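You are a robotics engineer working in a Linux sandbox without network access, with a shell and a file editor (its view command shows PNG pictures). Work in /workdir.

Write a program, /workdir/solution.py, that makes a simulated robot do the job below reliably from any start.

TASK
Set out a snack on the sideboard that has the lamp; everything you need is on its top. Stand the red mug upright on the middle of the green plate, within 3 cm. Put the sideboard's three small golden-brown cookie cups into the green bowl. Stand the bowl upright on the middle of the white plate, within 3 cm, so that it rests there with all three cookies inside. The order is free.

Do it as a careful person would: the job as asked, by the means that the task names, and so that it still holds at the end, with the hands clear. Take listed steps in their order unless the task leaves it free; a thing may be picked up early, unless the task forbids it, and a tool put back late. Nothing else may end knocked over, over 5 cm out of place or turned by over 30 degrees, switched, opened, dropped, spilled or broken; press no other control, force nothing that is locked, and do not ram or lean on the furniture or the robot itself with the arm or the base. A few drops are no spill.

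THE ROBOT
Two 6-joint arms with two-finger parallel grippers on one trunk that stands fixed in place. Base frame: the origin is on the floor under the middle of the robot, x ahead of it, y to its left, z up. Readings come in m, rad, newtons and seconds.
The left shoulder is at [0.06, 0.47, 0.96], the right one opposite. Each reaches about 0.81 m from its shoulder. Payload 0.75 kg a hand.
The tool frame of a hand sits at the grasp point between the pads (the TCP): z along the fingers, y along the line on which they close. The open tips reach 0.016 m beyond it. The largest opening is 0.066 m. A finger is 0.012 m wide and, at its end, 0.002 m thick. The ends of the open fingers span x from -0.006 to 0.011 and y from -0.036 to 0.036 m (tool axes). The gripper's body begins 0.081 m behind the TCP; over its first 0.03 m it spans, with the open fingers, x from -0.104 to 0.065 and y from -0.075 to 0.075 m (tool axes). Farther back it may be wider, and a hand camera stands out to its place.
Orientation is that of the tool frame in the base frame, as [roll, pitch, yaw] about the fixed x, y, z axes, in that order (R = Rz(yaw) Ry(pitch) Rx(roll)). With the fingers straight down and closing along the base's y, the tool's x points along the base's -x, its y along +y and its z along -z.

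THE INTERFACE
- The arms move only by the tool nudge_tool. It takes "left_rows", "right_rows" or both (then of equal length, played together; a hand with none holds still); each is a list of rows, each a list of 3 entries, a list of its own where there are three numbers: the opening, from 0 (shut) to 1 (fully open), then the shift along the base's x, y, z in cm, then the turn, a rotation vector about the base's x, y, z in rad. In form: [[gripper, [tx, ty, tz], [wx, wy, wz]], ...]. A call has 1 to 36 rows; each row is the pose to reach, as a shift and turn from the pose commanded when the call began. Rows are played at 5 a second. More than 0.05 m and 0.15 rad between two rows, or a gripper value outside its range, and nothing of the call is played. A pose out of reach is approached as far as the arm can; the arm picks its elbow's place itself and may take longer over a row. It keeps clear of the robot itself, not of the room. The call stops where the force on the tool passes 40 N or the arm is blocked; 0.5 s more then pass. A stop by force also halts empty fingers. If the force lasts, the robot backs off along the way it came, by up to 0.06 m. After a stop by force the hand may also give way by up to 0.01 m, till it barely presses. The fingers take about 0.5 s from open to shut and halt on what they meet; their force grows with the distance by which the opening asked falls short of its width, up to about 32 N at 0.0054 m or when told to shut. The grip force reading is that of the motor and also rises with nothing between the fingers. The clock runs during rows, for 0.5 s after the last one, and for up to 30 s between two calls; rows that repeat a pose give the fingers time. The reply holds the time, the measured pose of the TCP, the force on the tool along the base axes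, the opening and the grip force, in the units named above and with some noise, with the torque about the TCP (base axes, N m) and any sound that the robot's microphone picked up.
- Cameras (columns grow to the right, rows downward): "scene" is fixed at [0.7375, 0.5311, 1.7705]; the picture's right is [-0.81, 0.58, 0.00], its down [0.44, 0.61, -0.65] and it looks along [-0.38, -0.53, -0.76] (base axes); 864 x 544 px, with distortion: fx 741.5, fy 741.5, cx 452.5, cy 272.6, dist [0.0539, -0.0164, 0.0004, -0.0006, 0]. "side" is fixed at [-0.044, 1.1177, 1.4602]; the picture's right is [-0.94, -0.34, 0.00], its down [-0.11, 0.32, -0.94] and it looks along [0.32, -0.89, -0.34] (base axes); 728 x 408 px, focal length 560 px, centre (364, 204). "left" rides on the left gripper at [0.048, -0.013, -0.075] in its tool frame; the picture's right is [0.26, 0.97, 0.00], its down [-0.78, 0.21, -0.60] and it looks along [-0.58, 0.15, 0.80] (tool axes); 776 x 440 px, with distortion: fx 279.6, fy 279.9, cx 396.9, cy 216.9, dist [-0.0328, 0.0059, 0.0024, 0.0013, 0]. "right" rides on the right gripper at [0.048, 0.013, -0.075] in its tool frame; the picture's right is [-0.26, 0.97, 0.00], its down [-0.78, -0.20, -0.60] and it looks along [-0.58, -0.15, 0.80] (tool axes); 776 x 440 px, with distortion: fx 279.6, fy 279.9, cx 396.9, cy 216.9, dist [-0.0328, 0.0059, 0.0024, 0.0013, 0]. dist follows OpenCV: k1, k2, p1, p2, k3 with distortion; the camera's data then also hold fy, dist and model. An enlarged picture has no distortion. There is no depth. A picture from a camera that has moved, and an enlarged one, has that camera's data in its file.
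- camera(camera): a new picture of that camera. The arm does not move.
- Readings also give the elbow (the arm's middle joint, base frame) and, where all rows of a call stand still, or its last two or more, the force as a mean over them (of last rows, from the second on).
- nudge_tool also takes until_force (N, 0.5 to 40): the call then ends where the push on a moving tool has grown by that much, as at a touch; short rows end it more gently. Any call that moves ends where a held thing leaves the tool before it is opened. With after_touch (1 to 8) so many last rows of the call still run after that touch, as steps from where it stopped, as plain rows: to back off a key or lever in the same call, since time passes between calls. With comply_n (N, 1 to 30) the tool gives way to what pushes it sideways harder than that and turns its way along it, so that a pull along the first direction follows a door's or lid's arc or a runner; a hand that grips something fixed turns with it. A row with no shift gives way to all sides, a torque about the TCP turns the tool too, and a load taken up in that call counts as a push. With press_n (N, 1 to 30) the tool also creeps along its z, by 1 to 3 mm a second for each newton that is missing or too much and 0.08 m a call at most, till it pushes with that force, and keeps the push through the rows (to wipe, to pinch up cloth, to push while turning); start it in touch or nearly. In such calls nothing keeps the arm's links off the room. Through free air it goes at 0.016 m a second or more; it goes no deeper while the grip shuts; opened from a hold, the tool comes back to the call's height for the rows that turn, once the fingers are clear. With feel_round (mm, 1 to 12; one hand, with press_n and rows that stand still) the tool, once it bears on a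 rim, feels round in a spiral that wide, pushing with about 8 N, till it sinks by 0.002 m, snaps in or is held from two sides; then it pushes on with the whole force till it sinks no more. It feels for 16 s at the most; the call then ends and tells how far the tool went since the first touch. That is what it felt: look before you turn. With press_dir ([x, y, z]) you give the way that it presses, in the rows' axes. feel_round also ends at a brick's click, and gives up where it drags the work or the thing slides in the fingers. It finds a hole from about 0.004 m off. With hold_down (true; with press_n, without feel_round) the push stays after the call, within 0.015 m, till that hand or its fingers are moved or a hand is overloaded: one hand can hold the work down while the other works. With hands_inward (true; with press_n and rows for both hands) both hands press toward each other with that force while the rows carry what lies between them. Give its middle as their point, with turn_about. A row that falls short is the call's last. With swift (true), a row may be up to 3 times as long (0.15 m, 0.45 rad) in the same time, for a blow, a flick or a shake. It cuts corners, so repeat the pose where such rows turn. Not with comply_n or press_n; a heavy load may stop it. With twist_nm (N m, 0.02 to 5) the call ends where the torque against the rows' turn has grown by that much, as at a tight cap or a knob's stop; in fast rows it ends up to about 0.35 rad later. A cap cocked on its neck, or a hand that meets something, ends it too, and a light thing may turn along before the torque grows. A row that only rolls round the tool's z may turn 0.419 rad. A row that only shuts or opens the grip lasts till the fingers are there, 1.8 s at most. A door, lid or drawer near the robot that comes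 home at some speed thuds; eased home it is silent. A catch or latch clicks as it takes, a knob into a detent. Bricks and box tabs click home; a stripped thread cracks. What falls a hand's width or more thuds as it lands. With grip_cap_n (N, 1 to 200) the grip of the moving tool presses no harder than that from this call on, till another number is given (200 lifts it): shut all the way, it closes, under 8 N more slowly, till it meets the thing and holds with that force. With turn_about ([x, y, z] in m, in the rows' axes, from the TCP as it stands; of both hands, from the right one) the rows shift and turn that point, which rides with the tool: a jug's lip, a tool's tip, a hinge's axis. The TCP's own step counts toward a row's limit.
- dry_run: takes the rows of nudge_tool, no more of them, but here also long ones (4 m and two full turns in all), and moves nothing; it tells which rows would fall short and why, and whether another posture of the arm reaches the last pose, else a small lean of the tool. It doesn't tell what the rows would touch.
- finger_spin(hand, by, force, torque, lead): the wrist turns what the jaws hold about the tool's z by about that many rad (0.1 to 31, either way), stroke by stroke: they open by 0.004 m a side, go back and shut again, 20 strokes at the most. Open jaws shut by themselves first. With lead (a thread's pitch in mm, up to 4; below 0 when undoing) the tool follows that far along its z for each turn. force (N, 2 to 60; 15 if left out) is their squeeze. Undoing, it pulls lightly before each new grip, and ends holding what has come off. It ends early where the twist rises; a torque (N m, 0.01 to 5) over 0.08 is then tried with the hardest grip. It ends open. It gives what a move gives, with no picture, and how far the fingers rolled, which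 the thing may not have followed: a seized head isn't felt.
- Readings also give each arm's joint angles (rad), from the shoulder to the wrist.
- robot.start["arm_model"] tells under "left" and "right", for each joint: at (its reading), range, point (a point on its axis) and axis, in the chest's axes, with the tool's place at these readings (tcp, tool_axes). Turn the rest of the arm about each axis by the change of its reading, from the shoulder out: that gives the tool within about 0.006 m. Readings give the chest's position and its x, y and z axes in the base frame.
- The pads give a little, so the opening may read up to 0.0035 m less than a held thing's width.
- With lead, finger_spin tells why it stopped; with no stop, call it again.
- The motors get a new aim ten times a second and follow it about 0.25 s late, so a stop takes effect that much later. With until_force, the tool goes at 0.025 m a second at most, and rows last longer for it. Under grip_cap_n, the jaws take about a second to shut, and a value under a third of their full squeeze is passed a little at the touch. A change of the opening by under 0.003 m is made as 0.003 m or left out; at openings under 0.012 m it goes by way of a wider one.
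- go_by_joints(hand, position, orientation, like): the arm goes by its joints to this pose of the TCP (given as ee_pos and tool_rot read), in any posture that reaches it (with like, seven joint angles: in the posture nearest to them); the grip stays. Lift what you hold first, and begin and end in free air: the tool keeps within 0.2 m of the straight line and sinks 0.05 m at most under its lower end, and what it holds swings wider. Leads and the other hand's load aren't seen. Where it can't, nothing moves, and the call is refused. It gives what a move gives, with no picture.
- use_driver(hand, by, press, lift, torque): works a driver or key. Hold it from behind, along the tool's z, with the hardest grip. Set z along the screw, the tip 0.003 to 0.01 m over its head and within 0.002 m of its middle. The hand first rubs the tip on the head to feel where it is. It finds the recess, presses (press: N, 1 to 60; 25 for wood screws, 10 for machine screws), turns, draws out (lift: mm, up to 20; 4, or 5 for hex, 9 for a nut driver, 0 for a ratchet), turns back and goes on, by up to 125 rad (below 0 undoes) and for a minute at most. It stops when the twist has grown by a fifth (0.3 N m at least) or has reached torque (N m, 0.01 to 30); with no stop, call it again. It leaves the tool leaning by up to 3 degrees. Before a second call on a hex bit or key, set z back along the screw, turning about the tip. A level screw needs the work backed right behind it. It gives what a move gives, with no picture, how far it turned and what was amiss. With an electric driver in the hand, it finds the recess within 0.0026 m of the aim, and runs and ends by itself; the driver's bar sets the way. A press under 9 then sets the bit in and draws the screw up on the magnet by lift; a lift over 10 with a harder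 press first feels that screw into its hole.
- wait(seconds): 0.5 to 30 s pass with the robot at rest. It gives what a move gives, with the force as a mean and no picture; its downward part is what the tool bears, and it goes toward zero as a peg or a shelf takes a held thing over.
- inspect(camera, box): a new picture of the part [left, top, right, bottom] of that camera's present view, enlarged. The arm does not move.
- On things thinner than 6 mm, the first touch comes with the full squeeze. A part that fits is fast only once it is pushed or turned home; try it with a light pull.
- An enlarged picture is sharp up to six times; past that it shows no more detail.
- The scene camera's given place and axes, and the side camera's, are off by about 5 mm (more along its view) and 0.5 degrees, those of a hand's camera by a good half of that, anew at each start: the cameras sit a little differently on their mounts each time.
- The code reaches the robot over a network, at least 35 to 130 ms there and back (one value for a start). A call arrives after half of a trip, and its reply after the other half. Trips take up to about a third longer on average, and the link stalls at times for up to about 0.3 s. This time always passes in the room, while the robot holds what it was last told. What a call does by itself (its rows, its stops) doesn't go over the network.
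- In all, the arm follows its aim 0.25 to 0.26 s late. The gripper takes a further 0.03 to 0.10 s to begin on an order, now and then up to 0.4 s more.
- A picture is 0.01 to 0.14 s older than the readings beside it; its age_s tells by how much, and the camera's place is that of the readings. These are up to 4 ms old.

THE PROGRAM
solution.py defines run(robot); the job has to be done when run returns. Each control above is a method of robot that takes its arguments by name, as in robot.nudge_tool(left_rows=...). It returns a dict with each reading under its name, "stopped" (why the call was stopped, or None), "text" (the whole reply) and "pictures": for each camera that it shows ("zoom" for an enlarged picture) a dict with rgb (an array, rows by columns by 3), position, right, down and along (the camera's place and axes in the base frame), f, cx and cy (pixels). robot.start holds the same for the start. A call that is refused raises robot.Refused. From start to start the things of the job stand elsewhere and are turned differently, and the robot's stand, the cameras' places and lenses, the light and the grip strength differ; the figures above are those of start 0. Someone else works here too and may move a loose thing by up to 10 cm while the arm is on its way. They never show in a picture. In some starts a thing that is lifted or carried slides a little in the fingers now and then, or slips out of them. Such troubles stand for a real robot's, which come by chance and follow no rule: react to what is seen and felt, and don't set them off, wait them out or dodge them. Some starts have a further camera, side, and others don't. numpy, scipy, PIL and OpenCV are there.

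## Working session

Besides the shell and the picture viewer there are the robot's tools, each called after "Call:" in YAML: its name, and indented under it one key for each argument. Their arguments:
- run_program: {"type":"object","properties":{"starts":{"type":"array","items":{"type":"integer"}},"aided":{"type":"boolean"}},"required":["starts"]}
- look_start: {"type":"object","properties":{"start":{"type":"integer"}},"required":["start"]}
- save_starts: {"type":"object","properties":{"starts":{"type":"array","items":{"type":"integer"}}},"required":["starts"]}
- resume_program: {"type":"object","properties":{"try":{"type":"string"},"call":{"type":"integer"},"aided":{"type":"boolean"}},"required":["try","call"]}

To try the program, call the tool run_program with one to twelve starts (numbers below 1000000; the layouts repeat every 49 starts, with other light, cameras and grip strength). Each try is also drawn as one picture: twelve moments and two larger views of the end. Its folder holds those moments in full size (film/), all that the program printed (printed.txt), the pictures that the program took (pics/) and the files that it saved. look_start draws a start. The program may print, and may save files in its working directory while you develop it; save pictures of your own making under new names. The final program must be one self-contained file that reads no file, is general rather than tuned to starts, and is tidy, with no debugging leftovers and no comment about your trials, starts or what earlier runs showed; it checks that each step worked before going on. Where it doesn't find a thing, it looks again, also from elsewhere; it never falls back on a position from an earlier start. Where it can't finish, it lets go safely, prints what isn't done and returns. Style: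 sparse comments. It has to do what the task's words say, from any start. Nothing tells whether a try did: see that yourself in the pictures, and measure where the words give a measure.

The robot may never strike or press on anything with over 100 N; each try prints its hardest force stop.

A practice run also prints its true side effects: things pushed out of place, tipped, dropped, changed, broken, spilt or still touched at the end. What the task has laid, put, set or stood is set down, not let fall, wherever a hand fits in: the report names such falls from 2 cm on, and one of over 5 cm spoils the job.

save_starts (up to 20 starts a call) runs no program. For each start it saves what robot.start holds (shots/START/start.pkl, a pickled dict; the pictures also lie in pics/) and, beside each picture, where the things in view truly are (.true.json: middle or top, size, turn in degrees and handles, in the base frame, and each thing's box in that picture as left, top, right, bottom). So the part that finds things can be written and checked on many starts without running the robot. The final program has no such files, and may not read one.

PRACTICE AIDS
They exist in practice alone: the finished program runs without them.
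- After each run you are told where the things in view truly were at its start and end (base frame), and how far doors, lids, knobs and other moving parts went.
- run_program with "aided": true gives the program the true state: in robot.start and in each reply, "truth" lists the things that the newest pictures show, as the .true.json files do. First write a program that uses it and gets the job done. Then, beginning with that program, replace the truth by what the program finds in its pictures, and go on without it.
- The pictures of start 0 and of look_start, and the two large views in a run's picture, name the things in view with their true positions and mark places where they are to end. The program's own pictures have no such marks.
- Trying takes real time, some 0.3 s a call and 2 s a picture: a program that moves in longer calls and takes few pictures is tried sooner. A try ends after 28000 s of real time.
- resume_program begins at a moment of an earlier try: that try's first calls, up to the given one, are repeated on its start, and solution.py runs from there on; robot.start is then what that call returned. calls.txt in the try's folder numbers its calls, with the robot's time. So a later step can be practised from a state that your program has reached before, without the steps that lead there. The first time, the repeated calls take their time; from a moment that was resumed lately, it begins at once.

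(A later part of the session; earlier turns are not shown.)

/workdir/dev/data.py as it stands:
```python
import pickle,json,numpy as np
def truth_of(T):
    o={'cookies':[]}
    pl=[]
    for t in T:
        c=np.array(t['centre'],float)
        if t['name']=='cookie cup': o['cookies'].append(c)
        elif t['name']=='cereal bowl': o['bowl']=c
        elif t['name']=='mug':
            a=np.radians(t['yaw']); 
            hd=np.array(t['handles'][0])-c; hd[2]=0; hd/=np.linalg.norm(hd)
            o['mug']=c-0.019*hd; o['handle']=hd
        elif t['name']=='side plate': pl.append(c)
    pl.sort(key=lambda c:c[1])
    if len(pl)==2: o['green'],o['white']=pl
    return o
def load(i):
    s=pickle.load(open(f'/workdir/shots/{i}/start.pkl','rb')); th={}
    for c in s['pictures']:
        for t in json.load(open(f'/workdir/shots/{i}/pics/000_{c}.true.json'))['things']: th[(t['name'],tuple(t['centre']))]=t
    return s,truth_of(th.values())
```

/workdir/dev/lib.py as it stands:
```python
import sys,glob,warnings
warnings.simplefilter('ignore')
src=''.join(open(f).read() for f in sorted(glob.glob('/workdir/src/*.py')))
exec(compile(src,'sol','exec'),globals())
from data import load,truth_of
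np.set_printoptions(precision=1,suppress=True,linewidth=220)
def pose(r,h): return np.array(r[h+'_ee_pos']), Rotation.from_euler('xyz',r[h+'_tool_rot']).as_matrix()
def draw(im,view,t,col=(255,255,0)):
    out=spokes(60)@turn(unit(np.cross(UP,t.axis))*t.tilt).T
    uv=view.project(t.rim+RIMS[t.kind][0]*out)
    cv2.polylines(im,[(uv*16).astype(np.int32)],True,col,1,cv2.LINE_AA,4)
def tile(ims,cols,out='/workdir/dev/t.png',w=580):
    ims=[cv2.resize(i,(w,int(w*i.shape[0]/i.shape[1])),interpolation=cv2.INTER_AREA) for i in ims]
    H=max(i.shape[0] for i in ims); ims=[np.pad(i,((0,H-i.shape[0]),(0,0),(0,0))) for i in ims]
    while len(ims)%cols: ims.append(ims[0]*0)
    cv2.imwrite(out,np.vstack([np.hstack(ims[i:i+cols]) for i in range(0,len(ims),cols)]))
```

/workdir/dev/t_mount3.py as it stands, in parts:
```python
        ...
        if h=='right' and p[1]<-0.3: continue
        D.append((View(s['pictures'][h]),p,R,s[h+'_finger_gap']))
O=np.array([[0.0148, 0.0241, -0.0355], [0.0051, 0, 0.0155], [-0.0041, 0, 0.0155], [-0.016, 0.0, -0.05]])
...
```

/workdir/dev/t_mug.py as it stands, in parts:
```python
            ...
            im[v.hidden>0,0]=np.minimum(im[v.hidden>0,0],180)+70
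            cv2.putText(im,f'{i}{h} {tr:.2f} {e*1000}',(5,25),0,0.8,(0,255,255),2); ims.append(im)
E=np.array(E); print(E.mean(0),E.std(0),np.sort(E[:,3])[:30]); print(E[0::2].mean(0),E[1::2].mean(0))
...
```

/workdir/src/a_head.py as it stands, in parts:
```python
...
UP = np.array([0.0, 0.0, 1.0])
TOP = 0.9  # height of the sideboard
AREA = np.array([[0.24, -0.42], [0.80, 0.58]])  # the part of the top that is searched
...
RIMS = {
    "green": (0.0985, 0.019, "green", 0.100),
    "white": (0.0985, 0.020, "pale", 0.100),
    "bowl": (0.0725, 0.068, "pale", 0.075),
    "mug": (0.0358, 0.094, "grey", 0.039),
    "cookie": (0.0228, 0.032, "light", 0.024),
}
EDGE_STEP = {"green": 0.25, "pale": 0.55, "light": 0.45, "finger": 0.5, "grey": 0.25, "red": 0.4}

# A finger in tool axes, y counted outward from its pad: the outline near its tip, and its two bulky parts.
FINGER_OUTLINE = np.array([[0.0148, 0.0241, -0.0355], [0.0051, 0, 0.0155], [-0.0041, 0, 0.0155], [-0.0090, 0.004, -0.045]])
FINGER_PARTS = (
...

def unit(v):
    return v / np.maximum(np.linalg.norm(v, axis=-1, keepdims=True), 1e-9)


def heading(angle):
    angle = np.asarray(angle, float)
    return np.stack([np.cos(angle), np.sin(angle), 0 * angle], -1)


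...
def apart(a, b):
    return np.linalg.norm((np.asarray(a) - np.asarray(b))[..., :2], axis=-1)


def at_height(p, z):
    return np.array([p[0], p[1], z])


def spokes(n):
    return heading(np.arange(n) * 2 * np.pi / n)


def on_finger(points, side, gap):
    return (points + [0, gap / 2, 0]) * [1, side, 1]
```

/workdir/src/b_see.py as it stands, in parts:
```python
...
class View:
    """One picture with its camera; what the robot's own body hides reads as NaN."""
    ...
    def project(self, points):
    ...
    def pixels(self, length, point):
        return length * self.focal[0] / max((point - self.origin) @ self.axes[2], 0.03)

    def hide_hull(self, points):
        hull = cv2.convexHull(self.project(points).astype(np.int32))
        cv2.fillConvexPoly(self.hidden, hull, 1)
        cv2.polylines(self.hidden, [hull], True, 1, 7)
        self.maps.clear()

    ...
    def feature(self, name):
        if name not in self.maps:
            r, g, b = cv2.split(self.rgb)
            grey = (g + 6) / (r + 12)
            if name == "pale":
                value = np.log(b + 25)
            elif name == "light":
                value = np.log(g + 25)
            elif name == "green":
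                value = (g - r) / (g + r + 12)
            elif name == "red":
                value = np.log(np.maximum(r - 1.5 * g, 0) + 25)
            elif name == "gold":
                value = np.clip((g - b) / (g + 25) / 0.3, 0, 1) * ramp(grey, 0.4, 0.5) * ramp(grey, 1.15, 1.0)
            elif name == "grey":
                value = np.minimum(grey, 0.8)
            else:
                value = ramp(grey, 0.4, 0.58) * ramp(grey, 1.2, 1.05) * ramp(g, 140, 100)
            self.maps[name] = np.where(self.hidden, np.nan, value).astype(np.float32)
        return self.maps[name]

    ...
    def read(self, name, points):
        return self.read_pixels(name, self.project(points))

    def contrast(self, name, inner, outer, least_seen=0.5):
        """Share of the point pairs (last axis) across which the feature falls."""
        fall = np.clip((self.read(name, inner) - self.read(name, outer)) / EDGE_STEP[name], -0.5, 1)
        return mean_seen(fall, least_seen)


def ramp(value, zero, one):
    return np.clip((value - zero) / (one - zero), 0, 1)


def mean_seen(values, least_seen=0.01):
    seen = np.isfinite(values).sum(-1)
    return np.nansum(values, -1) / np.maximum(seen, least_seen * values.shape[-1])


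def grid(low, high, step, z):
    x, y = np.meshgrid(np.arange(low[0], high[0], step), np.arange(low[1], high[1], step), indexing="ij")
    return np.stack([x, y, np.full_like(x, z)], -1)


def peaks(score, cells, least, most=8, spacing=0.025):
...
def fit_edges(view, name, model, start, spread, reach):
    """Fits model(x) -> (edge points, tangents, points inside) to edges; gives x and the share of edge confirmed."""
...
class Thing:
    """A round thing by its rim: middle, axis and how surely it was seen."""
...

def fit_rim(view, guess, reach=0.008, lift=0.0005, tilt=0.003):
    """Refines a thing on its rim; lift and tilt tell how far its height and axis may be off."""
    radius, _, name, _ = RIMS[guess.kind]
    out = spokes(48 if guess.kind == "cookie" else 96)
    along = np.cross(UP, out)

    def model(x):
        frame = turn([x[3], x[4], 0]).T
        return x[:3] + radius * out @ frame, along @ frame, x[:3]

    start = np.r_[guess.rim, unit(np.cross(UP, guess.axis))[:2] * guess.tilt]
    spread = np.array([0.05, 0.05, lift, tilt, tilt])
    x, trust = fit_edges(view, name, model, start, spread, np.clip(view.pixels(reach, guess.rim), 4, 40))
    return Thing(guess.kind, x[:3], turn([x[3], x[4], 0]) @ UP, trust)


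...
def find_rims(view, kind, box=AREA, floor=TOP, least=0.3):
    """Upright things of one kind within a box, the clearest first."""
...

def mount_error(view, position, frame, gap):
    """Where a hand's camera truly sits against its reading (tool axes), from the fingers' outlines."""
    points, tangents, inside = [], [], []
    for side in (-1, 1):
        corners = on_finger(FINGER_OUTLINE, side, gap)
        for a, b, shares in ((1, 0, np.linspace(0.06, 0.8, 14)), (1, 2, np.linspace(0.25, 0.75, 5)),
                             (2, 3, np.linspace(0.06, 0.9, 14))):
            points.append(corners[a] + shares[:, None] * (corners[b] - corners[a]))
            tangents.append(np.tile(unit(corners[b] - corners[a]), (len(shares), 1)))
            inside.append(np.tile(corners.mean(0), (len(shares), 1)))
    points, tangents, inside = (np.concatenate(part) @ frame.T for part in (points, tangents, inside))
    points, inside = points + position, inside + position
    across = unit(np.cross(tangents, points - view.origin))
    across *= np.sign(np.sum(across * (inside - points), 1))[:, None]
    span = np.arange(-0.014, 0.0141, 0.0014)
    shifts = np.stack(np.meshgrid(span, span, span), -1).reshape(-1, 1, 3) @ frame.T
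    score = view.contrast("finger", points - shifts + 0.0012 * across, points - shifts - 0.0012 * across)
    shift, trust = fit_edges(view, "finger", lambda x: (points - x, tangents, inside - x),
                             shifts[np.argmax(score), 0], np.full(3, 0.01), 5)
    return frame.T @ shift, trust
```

```bash
cd /workdir; python3 - <<'E'
import re
s=open('src/a_head.py').read()
a=s.index('FINGER_OUTLINE ='); b=s.index('def unit')
s=s[:a]+'''FINGER_OUTLINE = np.array([[0.0204, 0.0193, -0.0355], [0.0099, -0.0007, 0.0143],
                           [0.0001, -0.0008, 0.0139], [-0.0218, 0.0049, -0.05]])
FINGER_PARTS = (
    np.vstack([FINGER_OUTLINE, [[0.021, 0.0, -0.04], [-0.026, 0.006, -0.066], [0.0, 0.028, -0.066]]]),
    np.array([[x, y, z] for x, z in ((0.021, -0.037), (0.03, -0.048), (0.031, -0.058), (0.02, -0.07), (0.0, -0.066))
              for y in (0.002, 0.025)]),
)


'''+s[b:]
open('src/a_head.py','w').write(s)
E
cd dev; cat > t_mount2.py <<'E'
from lib import *
ims=[]
for i,h in ((1,'left'),(0,'right')):
    s,T=load(i); p,R=pose(s,h); gap=s[h+'_finger_gap']; pic=s['pictures'][h]
    e,tr=mount_error(View(pic),p,R,gap); v=View(pic,R@e); im=pic['rgb'][:,:,::-1].copy()
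    for side in (-1,1):
        for part in FINGER_PARTS: v.hide_hull(p+on_finger(part,side,gap)@R.T)
    im[v.hidden>0,0]=np.minimum(im[v.hidden>0,0],180)+70
    cv2.putText(im,f'{i}{h} {tr:.2f} {e*1000}',(5,25),0,0.8,(0,255,255),2); ims.append(im)
tile(ims,2,w=760); top=cv2.imread('t.png')
ims=[]
for i in range(0,24):
    s,T=load(i); v=View(s['pictures']['scene']); b=fit_rim(v,find_rims(v,'bowl')[0]); off=at_height(b.rim-T['bowl'],0)
    m=at_height(T['mug'],TOP+0.094)+off; u=v.project(m-0.035*UP); w=int(v.pixels(0.075,m))
    im=s['pictures']['scene']['rgb'][:,:,::-1]; k=190/(2*w)
    c=cv2.warpAffine(im,np.array([[k,0,95-k*u[0]],[0,k,95-k*u[1]]]),(190,190),flags=cv2.INTER_CUBIC)
    for q in v.project(m+0.039*spokes(16)): cv2.circle(c,tuple(((q-u)*k+95.5).astype(int)),1,(255,255,0),-1)
    cv2.putText(c,str(i),(3,14),0,0.5,(0,255,255),1); ims.append(c)
tile(ims,8,w=190); cv2.imwrite('t.png',np.vstack([top,cv2.imread('t.png')]))
E
python3 t_mount2.py
```

```text
(no output)
```

View /workdir/dev/t.png

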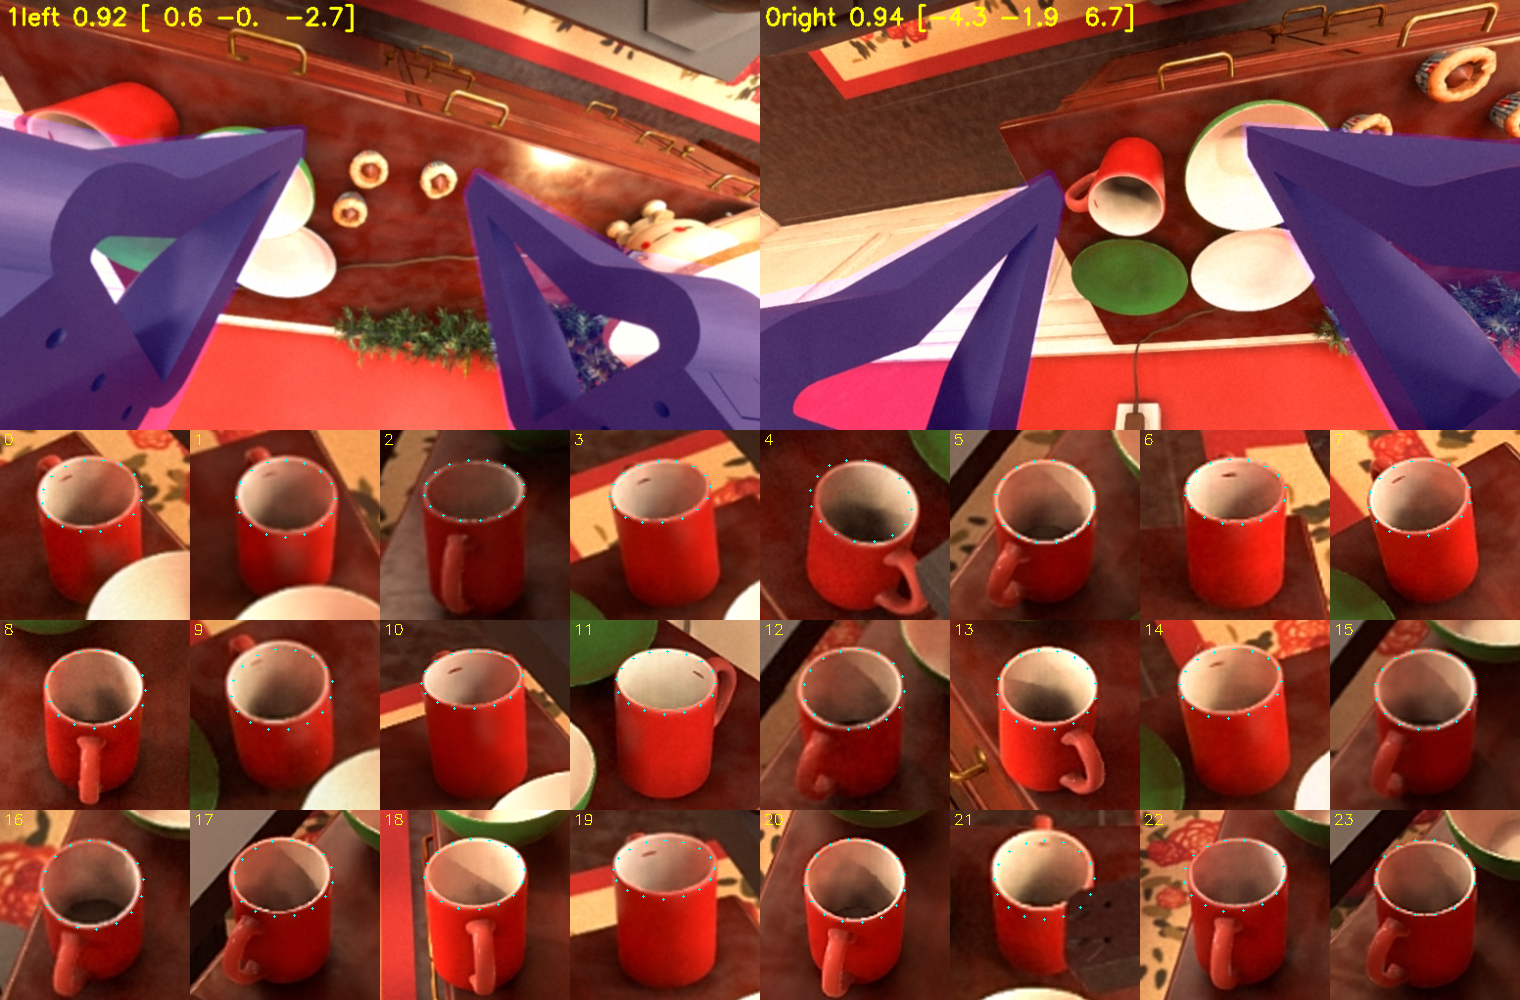

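```bash
cd /workdir; python3 - <<'E'
s=open('src/b_see.py').read()
s=s.replace("value = np.log(np.maximum(r - 1.5 * g, 0) + 25)","value = np.log((r + 8) / (g + 8))")
a=s.index('def fit_rim'); b=s.index('def mount_error')
s=s[:a]+'''def outline(kind, rim, axis, eye):
    """Edge points, tangents and inner points of a thing: its rim, or the mug's red wall as seen from eye."""
    radius, height = RIMS[kind][:2]
    ahead = unit(np.cross(axis, np.cross(eye - rim, axis)))
    aside = np.cross(axis, ahead)
    if kind != "mug":
        ring = spokes(48 if kind == "cookie" else 96)[:, :2]
        return rim + radius * ring @ [ahead, aside], ring @ [aside, -ahead], rim
    limb = np.arccos(min(radius / ((eye - rim) @ ahead + 1e-9), 0.9))
    arc, flank = np.linspace(-0.85, 0.85, 16) * limb, np.full(12, limb)
    ring = heading(np.r_[arc, 0.9 * arc, flank, -flank])[:, :2]
    depth = np.r_[np.zeros(16), np.full(16, height - 0.003), np.tile(np.linspace(0.006, height - 0.012, 12), 2)]
    tangents = np.vstack([ring[:32] @ [aside, -ahead], np.tile(axis, (24, 1))])
    points = rim + radius * ring @ [ahead, aside] - depth[:, None] * axis
    return points, tangents, points + 0.005 * np.vstack(
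        [np.tile(-axis, (16, 1)), np.tile(axis, (16, 1)), -ring[32:] @ [ahead, aside]])


def fit_rim(view, guess, reach=0.008, lift=0.0005, tilt=0.003):
    """Refines a thing on its outline; lift and tilt tell how far its height and axis may be off."""
    start = np.r_[guess.rim, 0, 0]
    hinges = np.linalg.svd(guess.axis[None])[2][1:]

    def axis(x):
        return unit(guess.axis + x[3:] @ hinges)

    x, trust = fit_edges(view, RIMS[guess.kind][2], lambda x: outline(guess.kind, x[:3], axis(x), view.origin), start,
                         np.array([0.05, 0.05, lift, tilt, tilt]), np.clip(view.pixels(reach, guess.rim), 4, 40))
    return Thing(guess.kind, x[:3], axis(x), trust)


def looks_like(view, thing):
    """Whether the colours round a rim are those of its kind."""
    inside = thing.rim + 0.88 * RIMS[thing.kind][0] * spokes(24)
    tint = mean_seen(view.read("green", inside))
    if thing.kind == "green":
        return tint > -0.02 and np.nanmedian(np.abs(np.diff(view.read("light", inside))).tolist() + [0]) < 0.15
    if thing.kind == "cookie":
        return -0.42 < tint < 0.05
    return thing.kind == "mug" or -0.3 < tint < 0.08


def mug_score(view, rims, axis=UP):
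    """How well a red wall of the mug's size shows under each of these rims."""
    radius, height = RIMS["mug"][:2]
    ahead = unit(np.cross(axis, np.cross(view.origin - rims, axis)))[..., None, :]
    aside, rims = np.cross(axis, ahead), rims[..., None, :]
    angles = np.linspace(-1.1, 1.1, 7)[:, None]
    arc = rims + radius * (np.cos(angles) * ahead + np.sin(angles) * aside)
    depths = np.tile(np.linspace(0.012, height - 0.015, 4), 2)[:, None] * axis
    flank = np.repeat([-1, 1], 4)[:, None] * aside
    top = view.contrast("red", arc - 0.008 * axis, arc + 0.008 * axis)
    foot = view.contrast("red", arc - (height - 0.014) * axis, arc - (height + 0.007) * axis)
    sides = view.contrast("red", rims + 0.034 * flank - depths, rims + 0.046 * flank - depths)
    wall = np.concatenate([arc - share * height * axis for share in (0.25, 0.5, 0.75)], -2)
    return (0.4 * top + 0.2 * foot + 0.4 * sides) * mean_seen(ramp(view.read("red", wall), 0.7, 1.2), 0.5)


def find_rims(view, kind, box=AREA, floor=TOP, least=0.3):
    """Upright things of one kind within a box, the clearest first."""
    radius, height, name, _ = RIMS[kind]
    cells = grid(box[0], box[1], 0.003 if kind == "cookie" else 0.004, floor + height)
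    out = spokes(20 if kind == "cookie" else 32)
    rings = cells[..., None, :]
    if kind == "mug":
        score = mug_score(view, cells)
    else:
        score = view.contrast(name, rings + (radius - 0.004) * out, rings + (radius + 0.004) * out)
    if kind == "cookie":
        hollow = view.contrast(name, rings + 0.018 * out, rings + 0.006 * out)
        score = np.minimum(0.6 * score + 0.4 * hollow, 2 * np.minimum(score, hollow))
    things = [Thing(kind, cell, UP, value) for value, cell in peaks(score, cells, least)]
    return [thing for thing in things if looks_like(view, thing)]


'''+s[b:]
open('src/b_see.py','w').write(s)
s=open('src/a_head.py').read()
s=s.replace('(0.0358, 0.094, "grey", 0.039)','(0.039, 0.094, "red", 0.039)').replace('"red": 0.4}','"red": 0.35}')
open('src/a_head.py','w').write(s)
E
cd dev; cat > t_mug.py <<'E'
from lib import *
o=[]
for i in range(40):
    s,T=load(i); v=View(s['pictures']['scene'])
    F=find_rims(v,'mug',least=0.15)
    if not F: o.append(f'{i} NONE'); continue
    f=fit_rim(v,F[0]); b=fit_rim(v,find_rims(v,'bowl')[0]); e=(f.rim-T['mug'])-(b.rim-T['bowl'])
    o.append(f'{i}: {F[0].trust:.2f}/{max([0]+[x.trust for x in F if apart(x.rim,F[0].rim)>0.06]):.2f} {f.trust:.2f} {e[0]*1000:3.0f} {e[1]*1000:3.0f}')
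for i in range(0,40,5): print(' | '.join(o[i:i+5]))
E
time python3 t_mug.py
```

```text
0: 0.62/0.43 0.73   0  -3 | 1: 0.71/0.37 0.75   1  -3 | 2: 0.91/0.48 0.93   0  -4 | 3: 0.98/0.47 0.96  -2  -1 | 4: 0.64/0.58 0.75  -1  -5
5: 0.75/0.33 0.84  -0  -1 | 6: 0.99/0.50 0.91  -1  -1 | 7: 0.85/0.38 0.89  -1  -2 | 8: 0.79/0.39 0.82  -2   2 | 9: 0.85/0.39 0.88  -1  -6
10: 0.97/0.53 0.93  -2  -1 | 11: 0.80/0.40 0.80  -2  -2 | 12: 0.76/0.37 0.84  -2  -3 | 13: 0.58/0.59 0.55 164  93 | 14: 0.85/0.50 0.93  -3  -2
15: 0.75/0.36 0.80   0  -1 | 16: 0.63/0.40 0.79  -2  -0 | 17: 0.79/0.39 0.80  -5  -0 | 18: 0.80/0.50 0.91   1   1 | 19: 1.00/0.52 0.95  -0 -10
20: 0.78/0.50 0.88  -1  -0 | 21: 0.52/0.46 0.71   3  -9 | 22: 0.83/0.42 0.93   2   4 | 23: 0.80/0.37 0.84   1  -1 | 24: 0.88/0.45 0.82  -4  -4
25: 0.88/0.38 0.93   1  -0 | 26: 0.78/0.44 0.86   1  -2 | 27: 0.68/0.40 0.82  -3  -0 | 28: 0.86/0.46 0.93  -4  -2 | 29: 0.86/0.46 0.79   1  -6
30: 0.91/0.45 0.96  -0  -2 | 31: 0.84/0.36 0.88  -1   0 | 32: 0.77/0.40 0.86   1  -1 | 33: 0.69/0.52 0.75  -4  -1 | 34: 1.00/0.48 0.91  -0   0
35: 0.73/0.35 0.80  -1  -1 | 36: 0.67/0.34 0.82  -0  -2 | 37: 0.99/0.52 0.96  -3  -2 | 38: 0.86/0.50 0.80   1  -1 | 39: 0.86/0.36 0.91  -3   1
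real	1m6.683s
user	0m58.182s
sys	0m5.563s
```

```bash
cd /workdir/dev; cat > t_cam.py <<'E'
from lib import *
np.set_printoptions(precision=2)
o=[]
for i in range(40):
    s,T=load(i); o.append(f"{i} {np.array(s['pictures']['scene']['position'])}{'s' if 'side' in s['pictures'] else ' '}")
for i in range(0,40,5): print(' | '.join(o[i:i+5]))
print([np.round(load(i)[0]['pictures']['side']['position'],2).tolist() for i in range(40) if 'side' in load(i)[0]['pictures']])
ims=[load(i)[0]['pictures']['scene']['rgb'][:,:,::-1].copy() for i in (4,11,13,21,17,2)]+[load(0)[0]['pictures']['side']['rgb'][:,:,::-1].copy()]*1
tile(ims[:6],3,w=520)
E
python3 t_cam.py
```

```text
0 [0.74 0.53 1.77]s | 1 [0.73 0.67 2.07]s | 2 [ 0.68 -1.34  1.92]s | 3 [0.67 0.64 1.67]s | 4 [ 0.   -0.58  1.72]s
5 [ 0.62 -0.56  1.81]s | 6 [0.51 0.88 1.88]s | 7 [0.68 0.48 1.79]s | 8 [ 0.38 -0.66  1.64]s | 9 [0.71 0.64 2.06]s
10 [0.7  0.72 1.64]s | 11 [-0.17  0.4   1.58]s | 12 [ 0.61 -0.56  1.72]s | 13 [-0.02 -0.6   1.71]s | 14 [0.58 0.71 1.69]s
15 [ 0.63 -0.61  1.77]s | 16 [ 0.61 -0.72  2.09]s | 17 [ 0.63 -0.61  1.64]s | 18 [ 0.25 -0.72  1.55]s | 19 [0.67 0.66 1.64]s
20 [ 0.53 -0.67  1.66]s | 21 [0.41 0.55 1.81]s | 22 [ 0.5  -0.77  1.59]s | 23 [ 0.69 -0.65  1.7 ]s | 24 [0.37 0.66 1.59]s
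25 [ 0.74 -0.72  1.53]s | 26 [ 0.56 -0.68  1.57]s | 27 [ 0.54 -0.62  1.78]s | 28 [0.45 0.51 1.83]s | 29 [0.61 0.62 1.7 ]s
30 [0.48 0.53 1.81]s | 31 [ 0.71 -0.6   1.73]s | 32 [ 0.59 -0.67  1.74]s | 33 [0.6  0.69 1.66]s | 34 [0.53 0.78 1.62]s
35 [ 0.61 -0.55  1.72]s | 36 [ 0.76 -0.59  1.67]s | 37 [0.71 0.49 1.72]s | 38 [-0.29  0.29  1.73]s | 39 [ 0.66 -0.92  1.83]s
[[-0.04, 1.12, 1.46], [0.57, 0.8, 1.38], [0.56, -0.76, 1.44], [0.71, -0.87, 1.28], [0.7, 0.77, 1.39], [-0.37, 0.42, 1.4], [0.75, 0.71, 1.35], [-0.3, 0.55, 1.39], [0.16, -1.45, 1.74], [0.61, 0.74, 1.36], [0.32, -1.11, 1.49], [0.52, 0.76, 1.3], [0.2, -1.55, 1.46], [0.1, 0.78, 1.42], [-0.22, 1.11, 1.44], [-0.35, 0.5, 1.31], [0.52, 0.77, 1.44], [0.52, 0.85, 1.41], [0.66, 0.9, 1.36], [0.3, -0.79, 1.39], [0.7, 0.81, 1.36], [0.0, 1.08, 1.54], [0.21, 0.86, 1.4], [-0.65, 0.61, 1.46], [-0.3, 0.43, 1.4], [0.74, 0.76, 1.28], [0.26, -1.16, 1.29], [0.67, 0.66, 1.39], [0.58, -0.82, 1.44], [0.07, 0.73, 1.47], [0.14, -0.81, 1.36], [-0.19, 0.55, 1.29], [0.51, 0.73, 1.32], [0.12, -1.09, 1.6], [-0.05, 0.86, 1.26], [-0.33, 0.55, 1.34], [0.25, -0.85, 1.35], [0.64, -0.86, 1.4], [0.67, 0.87, 1.35], [0.64, 0.8, 1.35]]
```

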